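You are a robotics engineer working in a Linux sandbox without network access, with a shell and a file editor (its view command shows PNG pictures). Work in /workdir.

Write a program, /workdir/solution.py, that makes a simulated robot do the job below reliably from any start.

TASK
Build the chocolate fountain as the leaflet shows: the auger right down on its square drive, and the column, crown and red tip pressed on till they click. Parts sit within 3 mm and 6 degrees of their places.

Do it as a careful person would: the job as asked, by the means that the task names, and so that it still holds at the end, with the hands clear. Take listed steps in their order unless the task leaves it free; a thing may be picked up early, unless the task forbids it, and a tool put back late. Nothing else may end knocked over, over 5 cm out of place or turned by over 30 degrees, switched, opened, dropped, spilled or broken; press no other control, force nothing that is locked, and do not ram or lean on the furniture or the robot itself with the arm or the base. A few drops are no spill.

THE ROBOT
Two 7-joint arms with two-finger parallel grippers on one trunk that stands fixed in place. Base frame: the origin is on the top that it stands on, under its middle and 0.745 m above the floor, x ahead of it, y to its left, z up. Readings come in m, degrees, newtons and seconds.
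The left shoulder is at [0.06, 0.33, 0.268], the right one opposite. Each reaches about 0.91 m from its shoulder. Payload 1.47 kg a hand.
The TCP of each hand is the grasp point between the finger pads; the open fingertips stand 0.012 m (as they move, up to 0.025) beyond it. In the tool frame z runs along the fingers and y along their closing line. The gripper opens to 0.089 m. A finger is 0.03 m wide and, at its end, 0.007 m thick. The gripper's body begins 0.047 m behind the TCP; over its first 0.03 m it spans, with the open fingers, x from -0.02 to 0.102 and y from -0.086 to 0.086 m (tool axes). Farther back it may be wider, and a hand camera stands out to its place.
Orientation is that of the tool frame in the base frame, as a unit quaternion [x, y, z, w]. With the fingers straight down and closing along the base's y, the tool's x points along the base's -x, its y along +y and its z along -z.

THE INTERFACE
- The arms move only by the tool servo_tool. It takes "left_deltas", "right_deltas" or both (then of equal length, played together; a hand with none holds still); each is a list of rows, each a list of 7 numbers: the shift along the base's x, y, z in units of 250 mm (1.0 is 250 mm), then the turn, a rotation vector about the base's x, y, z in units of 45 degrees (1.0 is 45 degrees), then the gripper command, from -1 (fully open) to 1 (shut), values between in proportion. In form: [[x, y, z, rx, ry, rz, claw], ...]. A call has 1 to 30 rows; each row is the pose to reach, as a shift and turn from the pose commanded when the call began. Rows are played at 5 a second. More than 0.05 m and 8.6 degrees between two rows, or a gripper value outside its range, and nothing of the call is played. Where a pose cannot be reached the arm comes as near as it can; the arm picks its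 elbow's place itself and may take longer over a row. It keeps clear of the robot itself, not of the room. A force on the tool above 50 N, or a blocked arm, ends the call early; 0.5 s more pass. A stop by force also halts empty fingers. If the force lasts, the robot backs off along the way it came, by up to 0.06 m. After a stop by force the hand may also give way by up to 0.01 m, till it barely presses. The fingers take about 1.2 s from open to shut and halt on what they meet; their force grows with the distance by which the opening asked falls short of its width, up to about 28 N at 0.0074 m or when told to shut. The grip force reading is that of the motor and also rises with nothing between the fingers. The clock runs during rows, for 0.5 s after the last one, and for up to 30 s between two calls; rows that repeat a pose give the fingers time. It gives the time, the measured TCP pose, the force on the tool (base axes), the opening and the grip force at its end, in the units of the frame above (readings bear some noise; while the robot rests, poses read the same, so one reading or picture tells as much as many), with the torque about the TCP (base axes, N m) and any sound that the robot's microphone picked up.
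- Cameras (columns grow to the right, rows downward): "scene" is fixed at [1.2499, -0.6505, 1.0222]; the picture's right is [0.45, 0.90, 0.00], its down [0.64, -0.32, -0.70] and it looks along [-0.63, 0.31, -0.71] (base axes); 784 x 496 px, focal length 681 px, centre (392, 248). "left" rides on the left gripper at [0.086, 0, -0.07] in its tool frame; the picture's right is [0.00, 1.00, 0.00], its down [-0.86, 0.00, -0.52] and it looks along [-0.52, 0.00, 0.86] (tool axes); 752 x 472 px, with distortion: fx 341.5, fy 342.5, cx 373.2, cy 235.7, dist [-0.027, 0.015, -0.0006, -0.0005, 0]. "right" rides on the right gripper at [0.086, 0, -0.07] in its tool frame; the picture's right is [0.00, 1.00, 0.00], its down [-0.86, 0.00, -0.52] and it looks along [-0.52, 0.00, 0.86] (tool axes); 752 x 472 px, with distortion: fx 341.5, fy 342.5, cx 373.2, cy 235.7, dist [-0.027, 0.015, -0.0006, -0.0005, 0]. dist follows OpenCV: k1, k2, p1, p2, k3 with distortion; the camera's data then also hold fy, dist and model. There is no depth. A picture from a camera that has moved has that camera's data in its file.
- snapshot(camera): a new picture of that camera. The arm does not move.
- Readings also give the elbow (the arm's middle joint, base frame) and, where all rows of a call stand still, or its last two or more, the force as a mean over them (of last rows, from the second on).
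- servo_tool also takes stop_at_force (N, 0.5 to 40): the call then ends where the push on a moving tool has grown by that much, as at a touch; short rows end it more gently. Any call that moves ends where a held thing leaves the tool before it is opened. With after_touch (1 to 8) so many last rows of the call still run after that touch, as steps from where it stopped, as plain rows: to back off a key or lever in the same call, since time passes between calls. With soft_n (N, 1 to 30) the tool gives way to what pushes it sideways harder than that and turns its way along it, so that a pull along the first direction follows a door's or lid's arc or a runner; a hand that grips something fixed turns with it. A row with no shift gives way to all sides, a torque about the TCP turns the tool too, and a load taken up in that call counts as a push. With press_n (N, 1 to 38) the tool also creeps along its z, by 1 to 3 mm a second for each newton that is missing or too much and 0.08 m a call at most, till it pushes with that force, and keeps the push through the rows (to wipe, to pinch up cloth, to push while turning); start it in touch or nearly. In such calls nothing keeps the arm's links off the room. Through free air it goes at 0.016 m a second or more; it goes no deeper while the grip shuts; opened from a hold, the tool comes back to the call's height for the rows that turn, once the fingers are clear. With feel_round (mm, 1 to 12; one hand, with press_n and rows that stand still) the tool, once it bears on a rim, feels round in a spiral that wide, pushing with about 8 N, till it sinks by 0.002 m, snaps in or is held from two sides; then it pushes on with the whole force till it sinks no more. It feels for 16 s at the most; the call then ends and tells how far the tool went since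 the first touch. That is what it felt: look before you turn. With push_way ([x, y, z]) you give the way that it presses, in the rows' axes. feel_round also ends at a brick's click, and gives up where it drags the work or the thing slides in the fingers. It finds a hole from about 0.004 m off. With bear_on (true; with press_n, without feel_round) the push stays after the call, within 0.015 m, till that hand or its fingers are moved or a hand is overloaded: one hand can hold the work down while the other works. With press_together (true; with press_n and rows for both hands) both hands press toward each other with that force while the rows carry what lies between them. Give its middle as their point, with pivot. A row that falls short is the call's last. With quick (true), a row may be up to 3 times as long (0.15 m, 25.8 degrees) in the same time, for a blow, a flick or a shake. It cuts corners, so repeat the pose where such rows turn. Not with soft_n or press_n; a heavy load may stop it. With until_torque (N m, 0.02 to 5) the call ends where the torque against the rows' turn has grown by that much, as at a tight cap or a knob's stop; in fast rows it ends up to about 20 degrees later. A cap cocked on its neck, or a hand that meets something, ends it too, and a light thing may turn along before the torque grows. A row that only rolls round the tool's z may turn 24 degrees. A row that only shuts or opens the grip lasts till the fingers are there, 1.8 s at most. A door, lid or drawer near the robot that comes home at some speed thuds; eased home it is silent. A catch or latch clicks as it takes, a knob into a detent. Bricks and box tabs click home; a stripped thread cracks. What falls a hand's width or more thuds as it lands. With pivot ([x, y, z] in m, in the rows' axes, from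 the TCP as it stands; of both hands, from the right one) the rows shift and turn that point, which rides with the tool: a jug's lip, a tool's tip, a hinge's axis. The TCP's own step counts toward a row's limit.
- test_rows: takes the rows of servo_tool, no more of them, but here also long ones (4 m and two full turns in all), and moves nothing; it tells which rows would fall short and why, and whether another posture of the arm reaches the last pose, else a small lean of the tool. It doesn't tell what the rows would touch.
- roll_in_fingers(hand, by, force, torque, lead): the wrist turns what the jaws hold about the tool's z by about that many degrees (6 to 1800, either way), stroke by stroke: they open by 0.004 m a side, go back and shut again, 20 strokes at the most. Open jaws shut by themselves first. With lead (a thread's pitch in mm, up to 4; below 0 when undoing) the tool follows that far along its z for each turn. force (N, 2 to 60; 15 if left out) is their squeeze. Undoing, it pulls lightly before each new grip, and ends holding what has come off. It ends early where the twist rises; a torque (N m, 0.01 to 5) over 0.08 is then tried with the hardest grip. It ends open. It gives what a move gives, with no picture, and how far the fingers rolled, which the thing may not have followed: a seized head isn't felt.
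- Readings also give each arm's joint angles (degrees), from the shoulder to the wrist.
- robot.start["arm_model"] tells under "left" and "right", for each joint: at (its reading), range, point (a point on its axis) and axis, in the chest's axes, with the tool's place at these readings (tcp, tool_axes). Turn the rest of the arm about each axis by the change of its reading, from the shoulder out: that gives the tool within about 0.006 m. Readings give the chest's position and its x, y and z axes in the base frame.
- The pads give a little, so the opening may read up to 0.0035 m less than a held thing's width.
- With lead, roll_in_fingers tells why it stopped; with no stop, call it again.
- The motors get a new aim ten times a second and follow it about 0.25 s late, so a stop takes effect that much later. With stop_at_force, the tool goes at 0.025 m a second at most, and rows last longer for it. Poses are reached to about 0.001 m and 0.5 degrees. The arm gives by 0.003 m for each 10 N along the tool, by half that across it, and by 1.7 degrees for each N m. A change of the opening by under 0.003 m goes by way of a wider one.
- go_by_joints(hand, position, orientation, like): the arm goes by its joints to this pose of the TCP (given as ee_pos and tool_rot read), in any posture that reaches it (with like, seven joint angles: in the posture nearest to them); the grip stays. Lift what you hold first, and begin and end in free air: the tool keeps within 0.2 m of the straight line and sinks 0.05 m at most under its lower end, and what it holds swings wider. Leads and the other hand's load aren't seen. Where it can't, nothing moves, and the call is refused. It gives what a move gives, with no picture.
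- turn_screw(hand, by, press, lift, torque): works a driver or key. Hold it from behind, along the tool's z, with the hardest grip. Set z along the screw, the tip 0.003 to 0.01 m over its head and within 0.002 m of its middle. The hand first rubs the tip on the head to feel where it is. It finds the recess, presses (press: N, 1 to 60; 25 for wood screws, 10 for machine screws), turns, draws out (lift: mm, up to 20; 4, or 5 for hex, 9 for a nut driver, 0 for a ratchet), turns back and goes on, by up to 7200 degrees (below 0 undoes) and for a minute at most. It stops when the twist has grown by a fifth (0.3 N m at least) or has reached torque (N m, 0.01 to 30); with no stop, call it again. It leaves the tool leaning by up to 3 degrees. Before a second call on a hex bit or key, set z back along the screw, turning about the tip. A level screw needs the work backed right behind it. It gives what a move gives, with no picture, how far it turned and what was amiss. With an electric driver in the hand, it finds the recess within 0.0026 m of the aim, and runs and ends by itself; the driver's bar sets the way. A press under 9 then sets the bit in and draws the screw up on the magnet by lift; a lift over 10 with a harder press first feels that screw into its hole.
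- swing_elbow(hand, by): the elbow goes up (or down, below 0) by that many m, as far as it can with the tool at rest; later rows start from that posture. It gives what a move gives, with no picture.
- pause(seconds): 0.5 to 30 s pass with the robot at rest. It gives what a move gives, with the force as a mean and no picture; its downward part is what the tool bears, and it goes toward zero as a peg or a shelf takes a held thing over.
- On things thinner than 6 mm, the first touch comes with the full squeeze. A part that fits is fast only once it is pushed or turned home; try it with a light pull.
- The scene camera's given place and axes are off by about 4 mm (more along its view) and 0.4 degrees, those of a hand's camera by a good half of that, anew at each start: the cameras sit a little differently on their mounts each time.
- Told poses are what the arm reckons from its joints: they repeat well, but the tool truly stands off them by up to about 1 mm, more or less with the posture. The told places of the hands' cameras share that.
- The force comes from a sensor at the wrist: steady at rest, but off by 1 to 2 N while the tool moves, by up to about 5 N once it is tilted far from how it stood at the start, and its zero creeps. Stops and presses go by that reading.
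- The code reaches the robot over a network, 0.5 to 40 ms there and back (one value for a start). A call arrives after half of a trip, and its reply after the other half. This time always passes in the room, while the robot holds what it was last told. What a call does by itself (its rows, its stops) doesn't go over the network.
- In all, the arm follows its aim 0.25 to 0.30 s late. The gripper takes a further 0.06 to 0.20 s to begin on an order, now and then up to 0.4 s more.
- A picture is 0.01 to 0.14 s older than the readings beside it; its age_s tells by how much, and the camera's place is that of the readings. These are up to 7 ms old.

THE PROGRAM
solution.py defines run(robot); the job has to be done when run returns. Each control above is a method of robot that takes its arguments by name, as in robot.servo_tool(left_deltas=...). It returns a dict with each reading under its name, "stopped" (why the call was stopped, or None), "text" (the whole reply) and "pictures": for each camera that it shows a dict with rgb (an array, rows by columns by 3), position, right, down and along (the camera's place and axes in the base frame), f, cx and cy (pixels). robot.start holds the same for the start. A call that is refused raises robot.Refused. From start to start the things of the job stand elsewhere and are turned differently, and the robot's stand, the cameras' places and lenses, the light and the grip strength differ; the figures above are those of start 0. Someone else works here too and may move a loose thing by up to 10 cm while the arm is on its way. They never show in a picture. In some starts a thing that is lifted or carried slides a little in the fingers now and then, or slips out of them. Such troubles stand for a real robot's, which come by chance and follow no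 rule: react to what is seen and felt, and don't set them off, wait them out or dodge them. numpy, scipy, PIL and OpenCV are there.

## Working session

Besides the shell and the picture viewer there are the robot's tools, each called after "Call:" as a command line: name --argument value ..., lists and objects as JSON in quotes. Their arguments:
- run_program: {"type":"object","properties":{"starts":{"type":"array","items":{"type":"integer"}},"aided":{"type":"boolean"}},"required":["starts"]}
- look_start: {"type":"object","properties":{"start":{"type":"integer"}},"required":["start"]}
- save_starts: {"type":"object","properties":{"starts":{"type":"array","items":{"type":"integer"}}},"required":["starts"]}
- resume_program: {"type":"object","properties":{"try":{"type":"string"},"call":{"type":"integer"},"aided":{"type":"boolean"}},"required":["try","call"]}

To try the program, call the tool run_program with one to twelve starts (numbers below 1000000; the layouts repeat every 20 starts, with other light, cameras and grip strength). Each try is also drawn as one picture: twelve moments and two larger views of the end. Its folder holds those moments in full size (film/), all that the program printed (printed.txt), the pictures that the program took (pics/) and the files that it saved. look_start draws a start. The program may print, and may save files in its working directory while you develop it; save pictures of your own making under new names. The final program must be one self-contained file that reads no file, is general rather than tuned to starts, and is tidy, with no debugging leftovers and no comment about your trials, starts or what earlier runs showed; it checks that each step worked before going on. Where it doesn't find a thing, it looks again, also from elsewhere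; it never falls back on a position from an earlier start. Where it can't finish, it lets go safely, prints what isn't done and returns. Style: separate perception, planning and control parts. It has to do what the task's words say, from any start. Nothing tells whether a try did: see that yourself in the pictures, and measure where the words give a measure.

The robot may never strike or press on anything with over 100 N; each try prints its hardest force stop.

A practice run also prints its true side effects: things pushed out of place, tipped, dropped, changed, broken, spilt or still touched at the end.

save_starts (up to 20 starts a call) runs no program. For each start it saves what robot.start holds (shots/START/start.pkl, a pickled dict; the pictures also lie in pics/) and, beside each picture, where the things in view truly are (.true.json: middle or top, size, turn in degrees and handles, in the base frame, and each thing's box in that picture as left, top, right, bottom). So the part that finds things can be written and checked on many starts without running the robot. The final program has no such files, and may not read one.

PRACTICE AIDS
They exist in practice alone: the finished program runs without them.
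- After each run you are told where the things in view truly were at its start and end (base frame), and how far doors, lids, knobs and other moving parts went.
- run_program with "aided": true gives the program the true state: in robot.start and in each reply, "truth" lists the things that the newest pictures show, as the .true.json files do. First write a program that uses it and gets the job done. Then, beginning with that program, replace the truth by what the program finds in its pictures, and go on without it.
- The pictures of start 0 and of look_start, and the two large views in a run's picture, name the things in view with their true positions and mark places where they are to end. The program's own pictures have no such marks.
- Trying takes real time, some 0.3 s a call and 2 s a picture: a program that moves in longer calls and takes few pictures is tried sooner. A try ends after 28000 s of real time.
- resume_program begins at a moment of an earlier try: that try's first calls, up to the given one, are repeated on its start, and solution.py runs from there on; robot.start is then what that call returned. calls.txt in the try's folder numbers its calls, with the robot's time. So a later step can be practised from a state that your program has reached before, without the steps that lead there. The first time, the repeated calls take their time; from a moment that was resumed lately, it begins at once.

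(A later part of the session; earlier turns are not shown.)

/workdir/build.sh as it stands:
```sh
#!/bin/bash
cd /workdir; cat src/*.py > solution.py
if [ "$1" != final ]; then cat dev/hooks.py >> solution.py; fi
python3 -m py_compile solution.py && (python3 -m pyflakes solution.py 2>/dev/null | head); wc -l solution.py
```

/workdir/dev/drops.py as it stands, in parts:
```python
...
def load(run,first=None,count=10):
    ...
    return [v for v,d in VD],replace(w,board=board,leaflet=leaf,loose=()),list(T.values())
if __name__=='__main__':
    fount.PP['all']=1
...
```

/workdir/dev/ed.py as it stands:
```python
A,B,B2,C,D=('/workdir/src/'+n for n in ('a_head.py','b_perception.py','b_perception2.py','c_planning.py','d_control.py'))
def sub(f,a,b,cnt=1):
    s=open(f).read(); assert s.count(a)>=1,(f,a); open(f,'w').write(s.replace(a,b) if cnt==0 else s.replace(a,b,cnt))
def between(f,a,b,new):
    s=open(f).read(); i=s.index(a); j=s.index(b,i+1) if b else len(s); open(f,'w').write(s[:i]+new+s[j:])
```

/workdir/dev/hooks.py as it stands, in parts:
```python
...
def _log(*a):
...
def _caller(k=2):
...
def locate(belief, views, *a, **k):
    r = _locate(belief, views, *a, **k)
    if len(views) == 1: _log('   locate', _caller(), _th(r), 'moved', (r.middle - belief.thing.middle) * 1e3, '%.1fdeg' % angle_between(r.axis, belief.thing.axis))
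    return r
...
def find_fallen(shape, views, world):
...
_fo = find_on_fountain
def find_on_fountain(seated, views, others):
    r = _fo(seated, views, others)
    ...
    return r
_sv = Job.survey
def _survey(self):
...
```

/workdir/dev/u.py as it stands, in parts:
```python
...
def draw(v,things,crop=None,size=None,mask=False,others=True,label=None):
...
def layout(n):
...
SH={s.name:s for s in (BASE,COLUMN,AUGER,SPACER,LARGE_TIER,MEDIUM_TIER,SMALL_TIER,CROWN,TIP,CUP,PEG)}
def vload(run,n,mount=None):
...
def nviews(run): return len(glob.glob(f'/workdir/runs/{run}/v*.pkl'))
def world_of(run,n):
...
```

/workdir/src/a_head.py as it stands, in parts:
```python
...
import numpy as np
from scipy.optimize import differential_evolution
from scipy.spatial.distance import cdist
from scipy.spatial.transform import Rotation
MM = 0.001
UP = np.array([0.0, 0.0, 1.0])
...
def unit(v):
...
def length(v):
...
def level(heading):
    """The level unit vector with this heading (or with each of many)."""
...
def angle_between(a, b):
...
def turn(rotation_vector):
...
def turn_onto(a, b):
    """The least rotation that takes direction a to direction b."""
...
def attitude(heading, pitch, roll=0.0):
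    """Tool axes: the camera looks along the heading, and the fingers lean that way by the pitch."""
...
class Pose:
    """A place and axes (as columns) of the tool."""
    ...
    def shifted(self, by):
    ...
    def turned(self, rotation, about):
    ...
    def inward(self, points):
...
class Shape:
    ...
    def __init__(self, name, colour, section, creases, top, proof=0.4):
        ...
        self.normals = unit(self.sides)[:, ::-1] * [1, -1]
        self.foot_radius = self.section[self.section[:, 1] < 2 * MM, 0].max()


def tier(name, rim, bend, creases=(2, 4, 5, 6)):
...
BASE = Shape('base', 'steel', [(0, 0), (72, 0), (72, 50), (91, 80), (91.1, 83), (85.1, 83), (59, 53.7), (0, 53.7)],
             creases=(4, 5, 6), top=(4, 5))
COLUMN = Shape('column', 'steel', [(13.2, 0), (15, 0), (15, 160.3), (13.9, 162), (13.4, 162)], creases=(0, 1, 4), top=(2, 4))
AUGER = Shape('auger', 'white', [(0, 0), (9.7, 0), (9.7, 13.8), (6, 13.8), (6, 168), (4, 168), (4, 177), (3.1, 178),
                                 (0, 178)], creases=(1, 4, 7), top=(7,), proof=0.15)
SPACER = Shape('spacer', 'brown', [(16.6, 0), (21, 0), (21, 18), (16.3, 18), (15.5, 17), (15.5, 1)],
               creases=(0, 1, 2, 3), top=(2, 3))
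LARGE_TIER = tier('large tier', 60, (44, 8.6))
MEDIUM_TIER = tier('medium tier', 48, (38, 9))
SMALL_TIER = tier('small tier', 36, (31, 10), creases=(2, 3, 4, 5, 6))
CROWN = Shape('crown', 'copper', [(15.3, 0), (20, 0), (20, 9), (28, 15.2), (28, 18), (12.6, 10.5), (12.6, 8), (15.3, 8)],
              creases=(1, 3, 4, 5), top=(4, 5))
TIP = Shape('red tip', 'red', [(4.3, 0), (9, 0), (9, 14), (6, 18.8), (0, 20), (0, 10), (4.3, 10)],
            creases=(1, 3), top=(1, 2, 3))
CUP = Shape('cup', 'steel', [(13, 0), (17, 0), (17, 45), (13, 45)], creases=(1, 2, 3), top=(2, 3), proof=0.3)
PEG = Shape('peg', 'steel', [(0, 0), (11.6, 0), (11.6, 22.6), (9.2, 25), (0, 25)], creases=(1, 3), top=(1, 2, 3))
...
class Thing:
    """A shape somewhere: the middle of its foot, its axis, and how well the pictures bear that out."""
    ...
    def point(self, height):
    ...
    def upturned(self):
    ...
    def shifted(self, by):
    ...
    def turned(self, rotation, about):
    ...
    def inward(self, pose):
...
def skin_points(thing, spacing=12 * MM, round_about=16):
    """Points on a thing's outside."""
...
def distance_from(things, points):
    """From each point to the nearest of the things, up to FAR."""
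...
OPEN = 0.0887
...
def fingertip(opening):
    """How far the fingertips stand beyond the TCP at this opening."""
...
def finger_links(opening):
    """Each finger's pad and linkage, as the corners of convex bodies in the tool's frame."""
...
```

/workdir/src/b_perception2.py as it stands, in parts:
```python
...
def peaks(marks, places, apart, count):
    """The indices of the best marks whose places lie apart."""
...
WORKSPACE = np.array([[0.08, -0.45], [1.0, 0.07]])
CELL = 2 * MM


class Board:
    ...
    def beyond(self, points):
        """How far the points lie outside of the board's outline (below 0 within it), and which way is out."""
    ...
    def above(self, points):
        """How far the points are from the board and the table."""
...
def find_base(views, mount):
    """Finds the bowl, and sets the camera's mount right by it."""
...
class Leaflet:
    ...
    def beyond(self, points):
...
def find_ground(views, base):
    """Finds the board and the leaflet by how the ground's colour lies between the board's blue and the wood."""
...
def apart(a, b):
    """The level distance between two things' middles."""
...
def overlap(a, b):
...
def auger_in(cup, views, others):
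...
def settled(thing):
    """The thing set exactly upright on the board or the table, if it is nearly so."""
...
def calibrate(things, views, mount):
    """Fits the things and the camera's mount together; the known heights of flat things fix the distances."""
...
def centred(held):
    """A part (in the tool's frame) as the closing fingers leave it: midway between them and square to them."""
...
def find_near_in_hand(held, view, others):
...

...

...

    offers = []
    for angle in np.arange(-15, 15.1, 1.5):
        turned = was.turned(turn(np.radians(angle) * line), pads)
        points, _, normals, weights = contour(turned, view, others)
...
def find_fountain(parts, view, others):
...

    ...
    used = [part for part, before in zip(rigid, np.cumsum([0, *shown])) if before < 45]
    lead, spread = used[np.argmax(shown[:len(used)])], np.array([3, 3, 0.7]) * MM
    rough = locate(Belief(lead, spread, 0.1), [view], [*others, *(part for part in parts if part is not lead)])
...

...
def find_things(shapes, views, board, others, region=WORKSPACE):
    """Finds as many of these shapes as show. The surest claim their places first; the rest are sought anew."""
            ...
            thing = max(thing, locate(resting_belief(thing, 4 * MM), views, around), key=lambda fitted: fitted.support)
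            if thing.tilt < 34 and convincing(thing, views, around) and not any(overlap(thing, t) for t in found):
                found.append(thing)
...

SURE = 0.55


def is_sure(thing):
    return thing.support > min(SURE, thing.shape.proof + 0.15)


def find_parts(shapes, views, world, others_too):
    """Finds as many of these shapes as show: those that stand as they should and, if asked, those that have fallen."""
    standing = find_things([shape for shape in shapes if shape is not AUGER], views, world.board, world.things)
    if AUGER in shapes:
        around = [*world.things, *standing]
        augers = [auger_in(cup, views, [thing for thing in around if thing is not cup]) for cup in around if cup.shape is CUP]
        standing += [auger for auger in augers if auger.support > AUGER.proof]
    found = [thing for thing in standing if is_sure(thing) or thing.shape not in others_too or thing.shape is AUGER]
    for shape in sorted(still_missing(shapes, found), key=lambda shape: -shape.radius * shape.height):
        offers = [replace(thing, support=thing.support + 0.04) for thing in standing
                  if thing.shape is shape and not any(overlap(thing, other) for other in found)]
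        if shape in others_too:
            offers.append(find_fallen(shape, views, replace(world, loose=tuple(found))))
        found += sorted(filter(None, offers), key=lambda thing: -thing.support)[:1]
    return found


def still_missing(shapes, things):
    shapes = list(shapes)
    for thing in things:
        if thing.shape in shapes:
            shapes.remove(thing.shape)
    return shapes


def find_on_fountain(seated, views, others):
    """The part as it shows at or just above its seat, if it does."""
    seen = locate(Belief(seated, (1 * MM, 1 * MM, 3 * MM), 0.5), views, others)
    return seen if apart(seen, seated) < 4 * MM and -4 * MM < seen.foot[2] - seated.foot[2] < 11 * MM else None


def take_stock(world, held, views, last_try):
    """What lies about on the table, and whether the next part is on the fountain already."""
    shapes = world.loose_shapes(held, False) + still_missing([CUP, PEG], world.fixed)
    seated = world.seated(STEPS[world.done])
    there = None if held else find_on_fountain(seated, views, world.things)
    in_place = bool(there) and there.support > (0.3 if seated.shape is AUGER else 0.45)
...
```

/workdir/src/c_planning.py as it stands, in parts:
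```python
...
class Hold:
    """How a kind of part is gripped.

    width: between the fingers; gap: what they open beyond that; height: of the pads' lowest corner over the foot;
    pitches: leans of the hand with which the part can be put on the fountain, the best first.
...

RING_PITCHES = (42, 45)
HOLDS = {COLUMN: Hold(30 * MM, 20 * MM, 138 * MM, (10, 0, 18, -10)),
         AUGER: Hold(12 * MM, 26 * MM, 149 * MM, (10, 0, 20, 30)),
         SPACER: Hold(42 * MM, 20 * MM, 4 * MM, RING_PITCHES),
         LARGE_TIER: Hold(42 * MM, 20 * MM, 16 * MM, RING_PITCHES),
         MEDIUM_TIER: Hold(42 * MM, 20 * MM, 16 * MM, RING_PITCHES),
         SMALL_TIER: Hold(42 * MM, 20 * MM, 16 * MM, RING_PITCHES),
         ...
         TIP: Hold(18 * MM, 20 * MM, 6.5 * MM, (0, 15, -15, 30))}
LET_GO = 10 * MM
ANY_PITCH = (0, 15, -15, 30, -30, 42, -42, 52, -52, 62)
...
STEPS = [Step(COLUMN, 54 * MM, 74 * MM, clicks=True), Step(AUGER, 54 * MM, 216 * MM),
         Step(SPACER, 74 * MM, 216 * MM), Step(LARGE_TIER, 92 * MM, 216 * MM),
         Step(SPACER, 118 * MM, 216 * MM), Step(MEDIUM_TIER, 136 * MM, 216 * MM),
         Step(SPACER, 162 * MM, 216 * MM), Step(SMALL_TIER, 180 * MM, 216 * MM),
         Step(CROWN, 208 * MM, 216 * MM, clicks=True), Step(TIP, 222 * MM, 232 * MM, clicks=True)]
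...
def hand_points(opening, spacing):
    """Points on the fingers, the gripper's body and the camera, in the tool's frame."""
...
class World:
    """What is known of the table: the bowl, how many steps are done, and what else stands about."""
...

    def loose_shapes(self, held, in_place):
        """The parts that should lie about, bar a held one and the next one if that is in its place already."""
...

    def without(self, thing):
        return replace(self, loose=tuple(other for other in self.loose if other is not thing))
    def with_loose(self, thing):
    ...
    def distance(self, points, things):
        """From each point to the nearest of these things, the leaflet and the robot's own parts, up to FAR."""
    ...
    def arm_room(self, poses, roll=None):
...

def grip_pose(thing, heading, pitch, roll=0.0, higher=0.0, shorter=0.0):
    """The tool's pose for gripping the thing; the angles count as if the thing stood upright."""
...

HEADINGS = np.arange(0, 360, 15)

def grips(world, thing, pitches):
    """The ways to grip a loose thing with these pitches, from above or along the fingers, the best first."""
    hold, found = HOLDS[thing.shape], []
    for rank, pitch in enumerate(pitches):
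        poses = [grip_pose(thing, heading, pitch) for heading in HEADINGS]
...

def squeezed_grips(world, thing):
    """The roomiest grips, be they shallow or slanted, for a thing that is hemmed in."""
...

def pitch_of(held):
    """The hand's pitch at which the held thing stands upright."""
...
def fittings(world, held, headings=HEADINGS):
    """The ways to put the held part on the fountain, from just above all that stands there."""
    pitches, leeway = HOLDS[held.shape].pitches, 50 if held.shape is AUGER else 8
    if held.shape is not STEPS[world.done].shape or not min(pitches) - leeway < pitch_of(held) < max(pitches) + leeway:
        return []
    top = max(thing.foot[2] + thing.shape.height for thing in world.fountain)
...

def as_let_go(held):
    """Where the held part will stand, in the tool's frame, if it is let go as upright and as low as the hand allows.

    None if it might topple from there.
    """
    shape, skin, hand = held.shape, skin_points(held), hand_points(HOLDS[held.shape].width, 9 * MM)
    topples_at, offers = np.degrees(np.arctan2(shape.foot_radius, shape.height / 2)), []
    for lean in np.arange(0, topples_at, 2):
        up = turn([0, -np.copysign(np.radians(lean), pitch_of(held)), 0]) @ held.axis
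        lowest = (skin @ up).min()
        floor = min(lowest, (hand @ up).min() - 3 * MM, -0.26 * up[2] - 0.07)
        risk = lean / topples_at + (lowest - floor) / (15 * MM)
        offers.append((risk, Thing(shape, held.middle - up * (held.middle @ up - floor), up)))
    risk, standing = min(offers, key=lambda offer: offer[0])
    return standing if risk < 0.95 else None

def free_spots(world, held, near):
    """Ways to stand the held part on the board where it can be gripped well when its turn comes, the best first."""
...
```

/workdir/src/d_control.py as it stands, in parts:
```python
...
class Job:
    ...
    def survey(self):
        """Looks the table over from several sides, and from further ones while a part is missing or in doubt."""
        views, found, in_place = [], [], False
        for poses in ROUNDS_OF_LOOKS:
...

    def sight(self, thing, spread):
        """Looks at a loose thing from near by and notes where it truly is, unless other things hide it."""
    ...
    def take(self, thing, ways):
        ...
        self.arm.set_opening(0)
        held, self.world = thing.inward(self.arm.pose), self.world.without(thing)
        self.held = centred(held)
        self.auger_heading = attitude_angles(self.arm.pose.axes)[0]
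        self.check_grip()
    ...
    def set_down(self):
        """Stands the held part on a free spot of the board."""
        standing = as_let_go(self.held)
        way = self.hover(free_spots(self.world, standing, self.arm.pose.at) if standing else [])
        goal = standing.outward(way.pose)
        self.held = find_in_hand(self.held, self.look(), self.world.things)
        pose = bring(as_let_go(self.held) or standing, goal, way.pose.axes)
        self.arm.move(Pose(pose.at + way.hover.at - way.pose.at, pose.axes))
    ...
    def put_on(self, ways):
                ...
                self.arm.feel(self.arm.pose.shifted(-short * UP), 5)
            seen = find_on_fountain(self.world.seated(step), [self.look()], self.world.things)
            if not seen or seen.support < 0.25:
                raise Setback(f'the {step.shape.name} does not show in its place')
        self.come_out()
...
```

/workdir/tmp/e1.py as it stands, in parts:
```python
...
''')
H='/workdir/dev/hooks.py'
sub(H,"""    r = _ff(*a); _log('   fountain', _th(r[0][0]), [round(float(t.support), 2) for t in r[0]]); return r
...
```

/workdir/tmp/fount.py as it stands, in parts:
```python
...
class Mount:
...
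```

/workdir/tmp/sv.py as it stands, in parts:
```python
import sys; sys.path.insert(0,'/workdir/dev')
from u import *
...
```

```bash
cd /workdir && cat > tmp/e2.py <<'E'
import sys; sys.path.insert(0,'/workdir/dev')
from ed import *
between(B2,"SURE = 0.55",None,'''def is_sure(thing):
    return thing.support > (0.24 if thing.shape is AUGER else 0.53)


def still_missing(shapes, things):
    shapes = list(shapes)
    for thing in things:
        if thing.shape in shapes:
            shapes.remove(thing.shape)
    return shapes


def find_on_fountain(seated, views, others, proof):
    """Whether the part shows at its seat, or just above it."""
    seen = locate(Belief(seated, (1 * MM, 1 * MM, 3 * MM), 0.5), views, others)
    return seen.support > proof and apart(seen, seated) < 4 * MM and -4 * MM < seen.foot[2] - seated.foot[2] < 11 * MM


def find_standing(shapes, views, world):
    """Finds as many of these shapes as stand the right way up, the auger in its cup."""
    found = find_things([shape for shape in shapes if shape is not AUGER], views, world.board, world.things)
    around = [*world.things, *found]
    augers = [auger_in(cup, views, [thing for thing in around if thing is not cup])
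              for cup in around if cup.shape is CUP and AUGER in shapes]
    return found + [auger for auger in augers if auger.support > AUGER.proof]


def take_stock(parts, views, world):
    """Seeks these parts and the holders. Gives what lies about, and whether the next part is on the fountain already."""
    standing = find_standing(parts + still_missing([CUP, PEG], world.fixed), views, world)
    found = [thing for thing in standing if is_sure(thing) or thing.shape not in parts]
    missing, seated = still_missing(parts, found), world.seated(STEPS[world.done])
    in_place = seated.shape in missing and find_on_fountain(seated, views, world.things, 0.3 if seated.shape is AUGER else 0.45)
    if in_place:
        missing.remove(seated.shape)
        world = replace(world, done=world.done + 1)
    for shape in sorted(missing, key=lambda shape: -shape.radius * shape.height):
        doubtful = [thing for thing in standing if thing.shape is shape and not any(overlap(thing, other) for other in found)]
        fallen = find_fallen(shape, views, replace(world, loose=tuple(found)))
        if fallen and all(fallen.support > thing.support + 0.04 for thing in doubtful):
            found.append(fallen)
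        else:
            found += doubtful[:1]
    return found, in_place
''')
between(C,"    def loose_shapes(","    def without(","")
between(D,"        views, found, in_place = [], [], False","    def sight(",'''        parts = still_missing([step.shape for step in STEPS[self.world.done:]], filter(None, [self.held]))
        views, found, in_place = [], None, False
        for poses in ROUNDS_OF_LOOKS:
            views += [self.look() for pose in poses if self.travel(pose, OPEN)]
            base = find_base(views, self.mount) if views else None
            if base and base.support > BASE.proof:
                world = self.world if self.world.base else World(*find_ground(views, base))
                self.world = replace(world, base=settled(base))
                found, in_place = take_stock(parts, views, replace(self.world, loose=()))
                if len(still_missing(parts, filter(is_sure, found))) == in_place:
                    break
        if found is None:
            raise Setback('the bowl is not to be seen')
        base, *found = calibrate([self.world.base, *found], views, self.mount)
        self.world = replace(self.world, base=base, loose=tuple(thing for thing in found if thing.shape in HOLDS),
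                             fixed=self.world.fixed + tuple(thing for thing in found if thing.shape not in HOLDS))
        if in_place:
            self.secure(clicked=False)

''')
sub(D,"""            seen = find_on_fountain(self.world.seated(step), [self.look()], self.world.things)
            if not seen or seen.support < 0.25:
""","""            if not find_on_fountain(self.world.seated(step), [self.look()], self.world.things, 0.25):
""")
H='/workdir/dev/hooks.py'
between(H,"def find_on_fountain(seated","_sv = Job","""def find_on_fountain(seated, views, others, proof):
    r = _fo(seated, views, others, proof); _log('   on fountain', seated.shape.name, r); return r
""")
sub(H,"if len(views) == 1: _log","if len(views) == 1 or 'on_fountain' in _caller(): _log")
E
python3 tmp/e2.py && ./build.sh; cat tmp/sv.py
```

```text
1966 solution.py
import sys; sys.path.insert(0,'/workdir/dev')
from u import *
from multiprocessing import Pool
import os
def one(run):
    m=Mount(); VD=[vload(run,n,m) for n in range(1,6)]; views=[v for v,d in VD]; t0=time.time()
    T={}
    for v,d in VD:
        for t in d['truth']: T[(t['name'],round(t['centre'][0],2),round(t['centre'][1],2))]=t
    base=settled(find_base(views,m)); board,leaf=find_ground(views,base)
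    want=[s.shape for s in STEPS if s.shape is not AUGER]+[CUP,PEG]
    found=find_things(want,views,board,[base]); base,*found=calibrate([base,*found],views,m)
    out=[]; errs=[]
    for t in [base,*found]:
        tr=[x for x in T.values() if NAMES.get(x['name']) is t.shape]
        if t.shape in want: want.remove(t.shape)
        if tr:
            e=min(((t.middle-x['centre'])*1e3 for x in tr),key=length); errs.append((t.shape.name,*e,t.support))
            if length(e)>3: out.append('%s %s s%.2f'%(t.shape.name,e,t.support))
        else: errs.append((t.shape.name,0,0,0,t.support))
    return run,[s.name for s in want],out,errs,time.time()-t0
runs=sorted(os.path.basename(r) for r in glob.glob('/workdir/runs/01[1-9]_start*') if '012' not in r) if len(sys.argv)<2 else sys.argv[1:]
with Pool(2) as p: R=p.map(one,runs)
for r in R:
    if r[1] or r[2]: print(r[0],'missing',r[1],r[2])
for s in SH:
    E=np.array([e[1:] for r in R for e in r[3] if e[0]==s])
    if len(E): print(s,len(E),'rms',np.sqrt((E[:,:3]**2).mean(0)),'sup min %.2f med %.2f'%(E[:,3].min(),np.median(E[:,3])))
print(np.mean([r[4] for r in R]))
```

```bash
cd /workdir && python3 - <<'E'
import sys; sys.path.insert(0,'/workdir/dev')
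from ed import *
f='/workdir/tmp/sv.py'
sub(f,"""want=[s.shape for s in STEPS if s.shape is not AUGER]+[CUP,PEG]
    found=find_things(want,views,board,[base]); base""","""want=[s.shape for s in STEPS]
    found,inp=take_stock(want,views,World(board,leaf,base)); assert not inp; want+=[CUP,PEG]; base""")
E
export OMP_NUM_THREADS=1; time python3 tmp/sv.py
cat > tmp/c2.py <<'E'
import sys; sys.path.insert(0,'/workdir/dev')
from u import *
for run in ('013_start42','013_start46','013_start49','013_start51','013_start55','013_start57'):
    ns=[n for n in range(6,nviews(run)+1) if 'survey' in pickle.load(open(f'/workdir/runs/{run}/v{n:03d}.pkl','rb'))['who']]
    for k in range(0,len(ns)-4,5):
        VD=[vload(run,n) for n in ns[k:k+5]]; d=VD[0][1]; cup=[t for t in d['things'] if t.shape is CUP][0]
        print(run,ns[k],d['done'],'%.2f'%auger_in(cup,[v for v,_ in VD],[t for t in d['things'] if t is not cup and (t.shape is not AUGER or t.foot[2]>0.03)]).support)
E
python3 tmp/c2.py
```

```text
011_start40 missing [] ['auger [0.42 4.36 0.93] s0.31']
011_start48 missing [] ['auger [1.85 3.19 1.07] s0.32']
013_start1000 missing [] ['crown [-0.15 -3.13  0.  ] s0.85', 'spacer [-0.42 -3.19  0.  ] s0.79', 'red tip [-0.11 -3.28  0.  ] s0.69', 'auger [ 2.06 -2.22 -1.14] s0.31']
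013_start51 missing [] ['auger [ 3.88 -0.66  0.65] s0.25']
base 16 rms [1.09 1.11 0.5 ] sup min 0.71 med 0.76
column 16 rms [1.22 1.06 0.  ] sup min 0.55 med 0.71
auger 16 rms [1.42 1.77 0.82] sup min 0.25 med 0.36
spacer 48 rms [1.18 1.11 0.32] sup min 0.62 med 0.77
large tier 16 rms [1.15 1.06 0.  ] sup min 0.62 med 0.67
medium tier 16 rms [1.1  1.1  0.09] sup min 0.60 med 0.66
small tier 16 rms [1.14 1.07 0.62] sup min 0.59 med 0.63
crown 16 rms [1.17 1.27 0.58] sup min 0.70 med 0.79
red tip 16 rms [1.14 1.2  0.  ] sup min 0.61 med 0.70
cup 16 rms [0. 0. 0.] sup min 0.48 med 0.52
peg 16 rms [0. 0. 0.] sup min 0.49 med 0.55
15.543185085058212
013_start42 39 4 -0.14
013_start42 44 4 -0.07
013_start42 60 4 -0.18
013_start42 65 4 -0.11
013_start42 81 4 -0.15
013_start42 86 4 -0.04
013_start46 24 2 -0.03
013_start46 29 2 -0.13
013_start46 48 5 -0.07
013_start46 53 5 -0.13
013_start46 88 9 -0.07
013_start46 93 9 -0.09
013_start49 7 0 0.38
013_start49 36 2 -0.06
013_start49 41 2 -0.02
013_start49 60 5 -0.06
013_start51 19 3 -0.02
013_start51 24 3 0.03
013_start55 24 2 -0.35
013_start55 29 2 -0.14
013_start55 45 2 -0.32
013_start55 50 2 -0.11
013_start55 62 3 -0.30
013_start55 67 3 -0.12
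013_start57 32 4 -0.17
013_start57 37 4 -0.09
013_start57 54 6 -0.15
013_start57 59 6 -0.09
real	2m7.235s
user	3m59.574s
sys	0m7.189s
```

```bash
cd /workdir && cat > tmp/e3.py <<'E'
import sys; sys.path.insert(0,'/workdir/dev')
from ed import *
sub(B2,"(0.24 if thing.shape is AUGER else 0.53)","(AUGER.proof if thing.shape is AUGER else 0.53)")
between(C,"    width: between the fingers","RING_PITCHES =",'''    width: between the fingers; band: the heights between which the part is that wide; gap: what the fingers open
    beyond that; height: of the pads' lowest corner over the foot; pitches: leans of the hand with which the part can
    be put on the fountain, the best first.
    """
    width: float
    band: tuple
    gap: float
    height: float
    pitches: tuple


''')
between(C,"HOLDS = {","LET_GO =",'''HOLDS = {COLUMN: Hold(30 * MM, (60 * MM, 158 * MM), 20 * MM, 138 * MM, (10, 0, 18, -10)),
         AUGER: Hold(12 * MM, (149 * MM, 168 * MM), 26 * MM, 149 * MM, (10, 0, 20, 30)),
         SPACER: Hold(42 * MM, (0, 18 * MM), 20 * MM, 4 * MM, RING_PITCHES),
         LARGE_TIER: Hold(42 * MM, (14 * MM, 26 * MM), 20 * MM, 16 * MM, RING_PITCHES),
         MEDIUM_TIER: Hold(42 * MM, (14 * MM, 26 * MM), 20 * MM, 16 * MM, RING_PITCHES),
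         SMALL_TIER: Hold(42 * MM, (14 * MM, 26 * MM), 20 * MM, 16 * MM, RING_PITCHES),
         CROWN: Hold(56 * MM, (15 * MM, 18 * MM), 20 * MM, 6 * MM, (0, 15, -15, 30)),
         TIP: Hold(18 * MM, (0, 14 * MM), 20 * MM, 6.5 * MM, (0, 15, -15, 30))}
''')
between(C,"def grip_pose(","HEADINGS =",'''def grip_pose(thing, heading, pitch):
    """The tool's pose for gripping the thing as usual; the angles count as if the thing stood upright."""
    hold, axes, side = HOLDS[thing.shape], attitude(heading, pitch), 1 if pitch >= 0 else -1
    corner = UP * hold.height - side * level(heading) * 15 * MM * max(1 - abs(pitch) / 50, 0.16)
    upright = Pose(thing.foot + corner - axes @ [side * 15 * MM, 0, fingertip(hold.width)], axes)
    return upright.turned(turn_onto(UP, thing.axis), thing.foot)


''')
between(C,"def squeezed_grips(","def pitch_of(",'''def judge_odd_grips(world, thing, values):
    """Tool places and axes for rows of (lean x, lean y, side, skew, height, aside, depth), and marks for them.

    The fingers lean so, close across the thing's axis but for the skew, and meet it at that height with that
    spot of the pads. The mark counts the room, the length of contact, and how well the thing could be stood up.
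    """
    shape, hold, end = thing.shape, HOLDS[thing.shape], fingertip(HOLDS[thing.shape].width)
    z = unit(np.c_[values[:, :2], -np.ones(len(values))])
    y = unit(np.cross(z, thing.axis)) * np.sign(values[:, 2:3])
    y = unit(y + values[:, 3:4] * np.cross(z, y))
    axes = np.stack([np.cross(y, z), y, z], 2)
    at = thing.point(values[:, 4:5]) - values[:, 5:6] * axes[..., 0] - (end - values[:, 6:7]) * z
    band = (thing.point(np.arange(*hold.band, 0.5 * MM)[:, None]) - at[:, None]) @ axes
    contact = 0.5 * MM * ((np.abs(band[..., 0]) < 13.5 * MM) & (np.abs(band[..., 2] - end + 0.02) < 18.5 * MM)).sum(1)
    firmness = np.minimum(contact / min(9 * MM, np.ptp(hold.band)), 1)
    closed = at[:, None] + np.vstack(finger_links(hold.width)) @ axes.transpose(0, 2, 1)
    drop = (3 * MM - ((closed - thing.foot) @ thing.axis).min(1)).clip(0)
    lean = (np.degrees(np.arccos(-z @ thing.axis)) - 47).clip(0)
    risk = drop / (15 * MM) + lean / shape.topples_at
    marks = np.where(firmness > 0.45, firmness - risk.clip(0, 2) - 4 * np.abs(values[:, 4] - shape.height / 2), -np.inf)
    marks[world.board.above(closed).min(1) < 1.4 * MM] = -np.inf
    alive = np.argsort(-marks)[:min(np.isfinite(marks).sum(), 1500)]
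    slack = np.full(len(values), -np.inf)
    for some in np.array_split(alive, len(alive) // 200 + 1) if len(alive) else ():
        poses = [Pose(*pair) for pair in zip(at[some], axes[some])]
        points = carried(hand_points(round(hold.width + hold.gap / 2, 3), 12 * MM), poses)
        comfort, room = world.arm_room(poses)
        clear = world.distance(points, world.without(thing).things).min(1)
        narrow = np.minimum(distance_from([thing], points), world.board.above(points)).min(1)
        slack[some] = np.min([comfort * 2 * MM, room - 8 * MM, clear - 3.5 * MM, 2 * (narrow - 1.4 * MM)], 0)
    return at, axes, marks + np.minimum(slack / MM, 0.1 * slack.clip(max=5 * MM) / MM)


def odd_grips(world, thing):
    """Ways to grip a thing that has fallen or is hemmed in, the best first: many random ones climb to their best."""
    hold, random, found = HOLDS[thing.shape], np.random.default_rng(0), []
    low, high = np.transpose([(-2, 2), (-2, 2), (-1, 1), (-0.12, 0.12), hold.band, (-13 * MM, 13 * MM), (2 * MM, 25 * MM)])
    for way_up in (thing, thing.upturned()) if thing.shape is SPACER else (thing,):
        here = world.without(thing).with_loose(way_up)
        values = random.uniform(low, high, (12000, 7))
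        values[:, :2] *= random.random((len(values), 1)) ** 0.7
        for step in (0.08, 0.05, 0.03, 0.02):
            best = values[peaks(judge_odd_grips(here, way_up, values)[2], values[:, :3] * [1, 1, 0.2], 0.15, 24)]
            values = best[:, None] + random.normal(size=(len(best), 25, 7)) * np.linspace(0, step, 25)[:, None] * (high - low)
            values = values.reshape(-1, 7).clip(low, high)
        at, axes, marks = judge_odd_grips(here, way_up, values)
        for k in peaks(marks, values[:, :3] * [1, 1, 0.2], 0.15, 12):
            pose = Pose(at[k], axes[k])
            ways = [approach(here, pose, pose.shifted(0.06 * way), hold.width + gap, [way_up])
                    for gap, way in ((hold.gap, UP), (hold.gap / 2, UP), (hold.gap / 2, -pose.axes[:, 2]))]
            found += [replace(way, merit=marks[k] + 0.1 * way.merit - 1) for way in best_first(ways)[:1]]
    return best_first(found)


def any_grips(world, thing):
    return grips(world, thing, ANY_PITCH) or odd_grips(world, thing)


''')
sub(C,"squeezed_grips(world, thing)","odd_grips(world, thing)")
sub(A,"from scipy.optimize import differential_evolution\n","")
sub(A,"self.section[:, 1] < 2 * MM, 0].max()\n","self.section[:, 1] < 2 * MM, 0].max()\n        self.topples_at = np.degrees(np.arctan2(self.foot_radius, self.height / 2))\n")
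between(C,"    topples_at, offers =","        up = turn(","    offers = []\n    for lean in np.arange(0, shape.topples_at, 2):\n")
sub(C,"lean / topples_at","lean / shape.topples_at")
E
python3 tmp/e3.py && ./build.sh
cat > tmp/g1.py <<'E'
import sys; sys.path.insert(0,'/workdir/dev')
from u import *
from multiprocessing import Pool
def rep(w,t,G):
    if not G: return 'NONE'
    g=G[0]; h=centred(t.inward(g.pose)); 
    if t.shape is SPACER and h.axis[2]>0: h=h.upturned()
    s=as_let_go(h)
    return 'n%d merit %.2f slack %.1f lean %.0f pitch %.0f  letgo %s'%(len(G),g.merit,g.slack*1e3,angle_between(g.pose.axes[:,2],-UP),pitch_of(h),'None' if s is None else 'lean %.0f drop %.0f'%(angle_between(s.axis,h.axis),length(s.middle-h.middle)*1e3))
def hem(n):
    w=layout(n); out=[]
    for t in w.loose:
        if t.shape in(AUGER,COLUMN): continue
        if not grips(w,t,ANY_PITCH):
            t0=time.time(); G=odd_grips(w,t); out.append('%d %s %s t%.0f: %s %.0fs'%(n,t.shape.name,np.round(t.foot*1e3),t.tilt,rep(w,t,G),time.time()-t0))
    return out
def lie(a):
    name,tilt,k=a; s=SH[name]; r=np.random.default_rng(k); w=layout(k%20); done=max(i for i,x in enumerate(STEPS) if x.shape is s)
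    w=replace(w,done=done,loose=tuple(t for t in w.loose if any(x.shape is t.shape for x in STEPS[done+1:])))
    while 1:
        ax=level(r.uniform(0,360))*np.sin(np.radians(tilt))+UP*np.cos(np.radians(tilt)); m=w.base.foot+np.r_[r.uniform(-.25,.25),r.uniform(-.08,.2),0]
        t=Thing(s,m-ax*s.height/2,ax); t=t.shifted(UP*(0.01-skin_points(t)[:,2].min()+(0.002 if s is AUGER else 0)))
        if distance_from(w.things,skin_points(t)).min()>0.003: break
    w=w.with_loose(t); t0=time.time(); G=any_grips(w,t)
    return ['%s tilt %d %s gap %.0f: %s %.0fs'%(name,tilt,np.round(t.middle*1e3),distance_from(w.without(t).things,skin_points(t)).min()*1e3,rep(w,t,G),time.time()-t0)]
if __name__=='__main__':
  with Pool(2) as p:
    R=p.map(hem,range(20)) if sys.argv[1]=='hem' else p.map(lie,[(n,t,k) for n,t in (('spacer',90),('red tip',90),('column',90),('auger',90),('crown',180),('red tip',180)) for k in range(6 if t<180 else 2)],1)
  for r in R:
    for l in r: print(l)
E
export OMP_NUM_THREADS=1; time python3 tmp/g1.py hem; time python3 tmp/g1.py lie
```

```text
2010 solution.py
15 spacer [823. -99.  10.] t0: n1 merit -0.45 slack 0.0 lean 64 pitch -64  letgo lean 0 drop 0 3s
17 spacer [845.   1.  -0.] t0: NONE 3s
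spacer tilt 90 [ 375. -324.   31.] gap 48: n8 merit 1.25 slack 3.3 lean 42 pitch 52  letgo lean 4 drop 1 1s
spacer tilt 90 [ 815. -295.   31.] gap 68: n23 merit 0.31 slack 6.1 lean 22 pitch 71  letgo lean 20 drop 7 5s
spacer tilt 90 [ 489. -107.   31.] gap 84: n2 merit 1.03 slack 6.2 lean 30 pitch 62  letgo lean 12 drop 4 0s
spacer tilt 90 [ 408. -111.   31.] gap 58: n1 merit 1.36 slack 11.1 lean 38 pitch -52  letgo lean 0 drop 0 0s
spacer tilt 90 [496. -62.  31.] gap 95: n10 merit 1.36 slack 5.1 lean 38 pitch -52  letgo lean 0 drop 0 0s
spacer tilt 90 [ 744. -191.   31.] gap 38: n2 merit -0.11 slack 3.9 lean 30 pitch 62  letgo lean 12 drop 4 0s
red tip tilt 90 [ 375. -324.   19.] gap 49: n12 merit -0.22 slack 8.0 lean 6 pitch -84  letgo lean 14 drop 2 2s
red tip tilt 90 [ 815. -295.   19.] gap 100: NONE 2s
red tip tilt 90 [ 489. -107.   19.] gap 94: n12 merit -0.33 slack 6.5 lean 6 pitch 84  letgo lean 36 drop 3 2s
red tip tilt 90 [ 408. -111.   19.] gap 100: n12 merit -0.25 slack 7.3 lean 6 pitch -84  letgo lean 14 drop 2 2s
red tip tilt 90 [496. -62.  19.] gap 100: n12 merit -0.25 slack 6.4 lean 5 pitch 85  letgo lean 36 drop 3 2s
red tip tilt 90 [ 744. -191.   19.] gap 86: n12 merit -1.19 slack 0.1 lean 43 pitch -48  letgo lean 30 drop 3 2s
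column tilt 90 [ 583. -153.   25.] gap 8: n7 merit 0.17 slack 0.1 lean 44 pitch 46  letgo lean 0 drop 0 2s
column tilt 90 [ 815. -295.   25.] gap 40: n6 merit 0.60 slack 6.0 lean 43 pitch 47  letgo lean 0 drop 0 2s
column tilt 90 [ 368. -258.   25.] gap 12: n12 merit 0.65 slack 5.7 lean 44 pitch -46  letgo lean 0 drop 0 3s
column tilt 90 [ 337. -214.   25.] gap 11: n5 merit 0.33 slack 1.9 lean 46 pitch 45  letgo lean 0 drop 0 2s
column tilt 90 [496. -62.  25.] gap 8: n3 merit 0.69 slack 1.4 lean 28 pitch 62  letgo lean 0 drop 0 0s
column tilt 90 [ 370. -179.   25.] gap 6: n3 merit 0.77 slack 3.5 lean 28 pitch 62  letgo lean 0 drop 0 1s
auger tilt 90 [ 672. -183.   22.] gap 4: n12 merit -1.86 slack 6.5 lean 10 pitch 99  letgo lean 0 drop 0 2s
auger tilt 90 [ 815. -295.   22.] gap 48: n12 merit -1.59 slack 5.3 lean 11 pitch 83  letgo lean 0 drop 0 2s
auger tilt 90 [ 368. -258.   22.] gap 13: n10 merit 0.24 slack 4.2 lean 47 pitch 43  letgo lean 0 drop 0 2s
auger tilt 90 [ 337. -214.   22.] gap 8: n12 merit -1.61 slack 5.4 lean 32 pitch 122  letgo None 2s
auger tilt 90 [496. -62.  22.] gap 10: n10 merit 0.26 slack 6.5 lean 44 pitch 46  letgo lean 0 drop 0 2s
auger tilt 90 [ 363. -321.   22.] gap 11: n8 merit 0.10 slack 1.6 lean 47 pitch 44  letgo lean 0 drop 0 2s
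crown tilt 180 [ 375. -324.   19.] gap 34: NONE 0s
crown tilt 180 [ 815. -295.   19.] gap 100: NONE 0s
red tip tilt 180 [ 375. -324.   20.] gap 53: n10 merit -1.33 slack 6.2 lean 43 pitch 137  letgo None 2s
red tip tilt 180 [ 815. -295.   20.] gap 100: n12 merit -1.30 slack 6.0 lean 67 pitch 113  letgo None 2s
real	0m34.794s
user	1m5.190s
sys	0m0.319s

real	0m23.337s
user	0m45.014s
sys	0m0.712s
```

```bash
cd /workdir && cat > tmp/e4.py <<'E'
import sys; sys.path.insert(0,'/workdir/dev')
from ed import *
sub(C,"""    lean = (np.degrees(np.arccos(-z @ thing.axis)) - 47).clip(0)
    risk = drop / (15 * MM) + lean / shape.topples_at
    marks = np.where(firmness > 0.45, firmness - risk.clip(0, 2) - 4 * np.abs(values[:, 4] - shape.height / 2), -np.inf)
""","""    pitch = np.degrees(np.arctan2(-axes[..., 0] @ thing.axis, -z @ thing.axis))
    lean = np.maximum(pitch - 47, -66 - pitch).clip(0)
    risk = drop / (15 * MM) + lean / max(shape.topples_at, 30) + 0.2 * (pitch > max(hold.pitches) + 8)
    marks = np.where(firmness > 0.4, firmness - risk - 4 * np.abs(values[:, 4] - shape.height / 2), -np.inf)
""")
sub(C,"""    pitches, leeway = HOLDS[held.shape].pitches, 50 if held.shape is AUGER else 8
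    if held.shape is not STEPS[world.done].shape or not min(pitches) - leeway < pitch_of(held) < max(pitches) + leeway:
""","""    steepest = 100 if held.shape is AUGER else max(HOLDS[held.shape].pitches) + 8
    if held.shape is not STEPS[world.done].shape or pitch_of(held) > steepest:
""")
between(C,"def as_let_go(held):","def free_spots",'''def as_let_go(held):
    """Where the held part will stand, in the tool's frame, if it is let go as upright and as low as the hand allows."""
    shape, skin, hand = held.shape, skin_points(held), hand_points(HOLDS[held.shape].width, 9 * MM)
    offers = []
    for lean in np.arange(0, 180, 2):
        up = turn([0, -np.copysign(np.radians(lean), pitch_of(held)), 0]) @ held.axis
        lowest = (skin @ up).min()
        floor = min(lowest, (hand @ up).min() - 3 * MM, -0.26 * up[2] - 0.07)
        risk = min(lean / shape.topples_at, 1.5) + (lowest - floor) / (15 * MM)
        offers.append((risk, Thing(shape, held.middle - up * (held.middle @ up - floor), up)))
    return min(offers, key=lambda offer: offer[0])[1]


''')
sub(D,"free_spots(self.world, standing, self.arm.pose.at) if standing else [])","free_spots(self.world, standing, self.arm.pose.at))")
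sub(D,"as_let_go(self.held) or standing","as_let_go(self.held)")
sub(C,'''    hold, found = HOLDS[thing.shape], []
    for rank, pitch in enumerate(pitches):''','''    hold, found = HOLDS[thing.shape], []
    for rank, pitch in enumerate(pitches if thing.tilt < FALLEN else ()):''')
sub(B2,"thing.tilt < 34 and convincing","thing.tilt < FALLEN and convincing")
sub(B2,"CELL = 2 * MM\n","CELL = 2 * MM\nFALLEN = 34\n")
sub(B2,"""    lead, spread = used[""","""    if sum(shown) < 10:
        return np.zeros(3), 1.0
    lead, spread = used[""")
sub(D,"        held, self.world = thing.inward(self.arm.pose), self.world.without(thing)\n        self.held = centred(held)\n","""        held, self.world = thing.inward(self.arm.pose), self.world.without(thing)
        self.held = centred(held.upturned() if held.shape is SPACER and held.axis[2] > 0 else held)
""")
E
python3 tmp/e4.py && ./build.sh; export OMP_NUM_THREADS=1;  python3 tmp/g1.py lie
cat > tmp/g2.py <<'E'
import sys; sys.path.insert(0,'/workdir/dev'); sys.path.insert(0,'/workdir/tmp')
from u import *
from g1 import rep
import drops
for run,n in (('013_start57',50),('013_start57',6)):
    w,d=world_of(run,n); m=Mount(); V0=[vload(run,k,m)[0] for k in range(1,6)]; b=find_base(V0,m); board,leaf=find_ground(V0,b); w=replace(w,board=board,leaflet=leaf)
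    print(w.done,[(t.shape.name,np.round(t.foot*1e3)) for t in w.things],leaf.front,leaf.axes[0],board.centre,board.half)
    t=[t for t in w.loose if t.shape is SPACER and t.foot[0]>0.8][0]; print(rep(w,t,odd_grips(w,t)), leaf.beyond(skin_points(t)).min())
v,d=vload('013_start57',50); v2,d2=vload('013_start57',51); cv2.imwrite('tmp/g2.png',np.hstack([draw(v,[t]),draw(v2,[t])]))
E
python3 tmp/g2.py
```

```text
2010 solution.py
spacer tilt 90 [ 375. -324.   31.] gap 48: n23 merit 0.67 slack 6.2 lean 27 pitch -66  letgo lean 0 drop 0 4s
spacer tilt 90 [ 815. -295.   31.] gap 68: n24 merit 0.13 slack 5.1 lean 24 pitch -74  letgo lean 12 drop 5 4s
spacer tilt 90 [ 489. -107.   31.] gap 84: n23 merit 0.44 slack 5.2 lean 12 pitch -79  letgo lean 10 drop 4 4s
spacer tilt 90 [ 408. -111.   31.] gap 58: n23 merit 0.70 slack 9.1 lean 29 pitch -61  letgo lean 0 drop 0 4s
spacer tilt 90 [496. -62.  31.] gap 95: n24 merit 0.70 slack 11.0 lean 30 pitch -60  letgo lean 0 drop 0 4s
spacer tilt 90 [ 744. -191.   31.] gap 38: n24 merit 0.66 slack 6.8 lean 31 pitch -59  letgo lean 0 drop 0 4s
red tip tilt 90 [ 375. -324.   19.] gap 49: n12 merit 0.13 slack 8.1 lean 5 pitch -85  letgo lean 16 drop 2 1s
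red tip tilt 90 [ 815. -295.   19.] gap 100: NONE 1s
red tip tilt 90 [ 489. -107.   19.] gap 94: n11 merit 0.20 slack 7.1 lean 7 pitch -83  letgo lean 14 drop 2 1s
red tip tilt 90 [ 408. -111.   19.] gap 100: n12 merit 0.22 slack 6.5 lean 6 pitch -84  letgo lean 14 drop 2 1s
red tip tilt 90 [496. -62.  19.] gap 100: n12 merit 0.23 slack 8.1 lean 5 pitch -85  letgo lean 16 drop 2 1s
red tip tilt 90 [ 744. -191.   19.] gap 86: n11 merit -1.14 slack 0.5 lean 43 pitch -48  letgo lean 32 drop 3 1s
column tilt 90 [ 583. -153.   25.] gap 8: n12 merit 0.46 slack 6.5 lean 27 pitch -65  letgo lean 0 drop 0 2s
column tilt 90 [ 815. -295.   25.] gap 40: n4 merit 0.55 slack 4.5 lean 35 pitch -57  letgo lean 0 drop 0 2s
column tilt 90 [ 368. -258.   25.] gap 12: n12 merit 0.66 slack 6.2 lean 42 pitch -48  letgo lean 0 drop 0 2s
column tilt 90 [ 337. -214.   25.] gap 11: n6 merit 0.46 slack 3.9 lean 28 pitch -66  letgo lean 0 drop 0 2s
column tilt 90 [496. -62.  25.] gap 8: n12 merit 0.70 slack 9.2 lean 28 pitch -63  letgo lean 0 drop 0 2s
column tilt 90 [ 370. -179.   25.] gap 6: n12 merit 0.67 slack 4.2 lean 26 pitch -66  letgo lean 0 drop 0 2s
auger tilt 90 [ 672. -183.   22.] gap 4: n10 merit -0.35 slack 0.0 lean 28 pitch -66  letgo lean 0 drop 0 2s
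auger tilt 90 [ 815. -295.   22.] gap 48: n12 merit -0.85 slack 0.7 lean 22 pitch -91  letgo lean 0 drop 0 2s
auger tilt 90 [ 368. -258.   22.] gap 13: n12 merit 0.33 slack 1.6 lean 33 pitch -57  letgo lean 0 drop 0 2s
auger tilt 90 [ 337. -214.   22.] gap 8: n12 merit -0.52 slack 5.1 lean 17 pitch -91  letgo lean 0 drop 0 2s
auger tilt 90 [496. -62.  22.] gap 10: n11 merit 0.23 slack 3.4 lean 29 pitch -62  letgo lean 0 drop 0 2s
auger tilt 90 [ 363. -321.   22.] gap 11: n7 merit 0.15 slack 0.7 lean 51 pitch -40  letgo lean 0 drop 0 2s
crown tilt 180 [ 375. -324.   19.] gap 34: NONE 0s
crown tilt 180 [ 815. -295.   19.] gap 100: NONE 0s
red tip tilt 180 [ 375. -324.   20.] gap 53: n12 merit -5.68 slack 4.8 lean 67 pitch 113  letgo lean 104 drop 0 2s
red tip tilt 180 [ 815. -295.   20.] gap 100: n12 merit -4.84 slack 8.1 lean 70 pitch 110  letgo lean 108 drop 0 2s
6 [('base', array([ 591., -255.,   10.])), ('column', array([ 591., -255.,   64.])), ('auger', array([ 591., -255.,   64.])), ('spacer', array([ 591., -255.,   84.])), ('large tier', array([ 591., -255.,  102.])), ('spacer', array([ 591., -255.,  128.])), ('medium tier', array([ 591., -255.,  146.])), ('crown', array([ 775., -276.,   10.])), ('spacer', array([846.,   1.,   0.])), ('small tier', array([307., -12.,   4.])), ('red tip', array([ 726., -191.,   10.])), ('cup', array([821., -86.,  10.])), ('peg', array([ 391., -306.,   10.]))] [ 0.58 -0.01  0.  ] [ 1.   -0.02 -0.  ] [ 0.59 -0.2   0.  ] [0.16 0.31]
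NONE 0.032801287386461236
0 [('base', array([ 591., -256.,   10.])), ('crown', array([ 775., -276.,   10.])), ('spacer', array([ 291., -153.,   10.])), ('spacer', array([ 273., -275.,    6.])), ('spacer', array([846.,   1.,   0.])), ('large tier', array([ 481., -101.,   10.])), ('medium tier', array([ 713., -102.,   10.])), ('small tier', array([307., -12.,   4.])), ('column', array([ 431., -282.,   10.])), ('red tip', array([ 726., -191.,   10.])), ('auger', array([822., -85.,  10.])), ('cup', array([821., -86.,  10.])), ('peg', array([ 391., -306.,   10.]))] [ 0.58 -0.01  0.  ] [ 1.   -0.02 -0.  ] [ 0.59 -0.2   0.  ] [0.16 0.31]
NONE 0.033134810948446086
```

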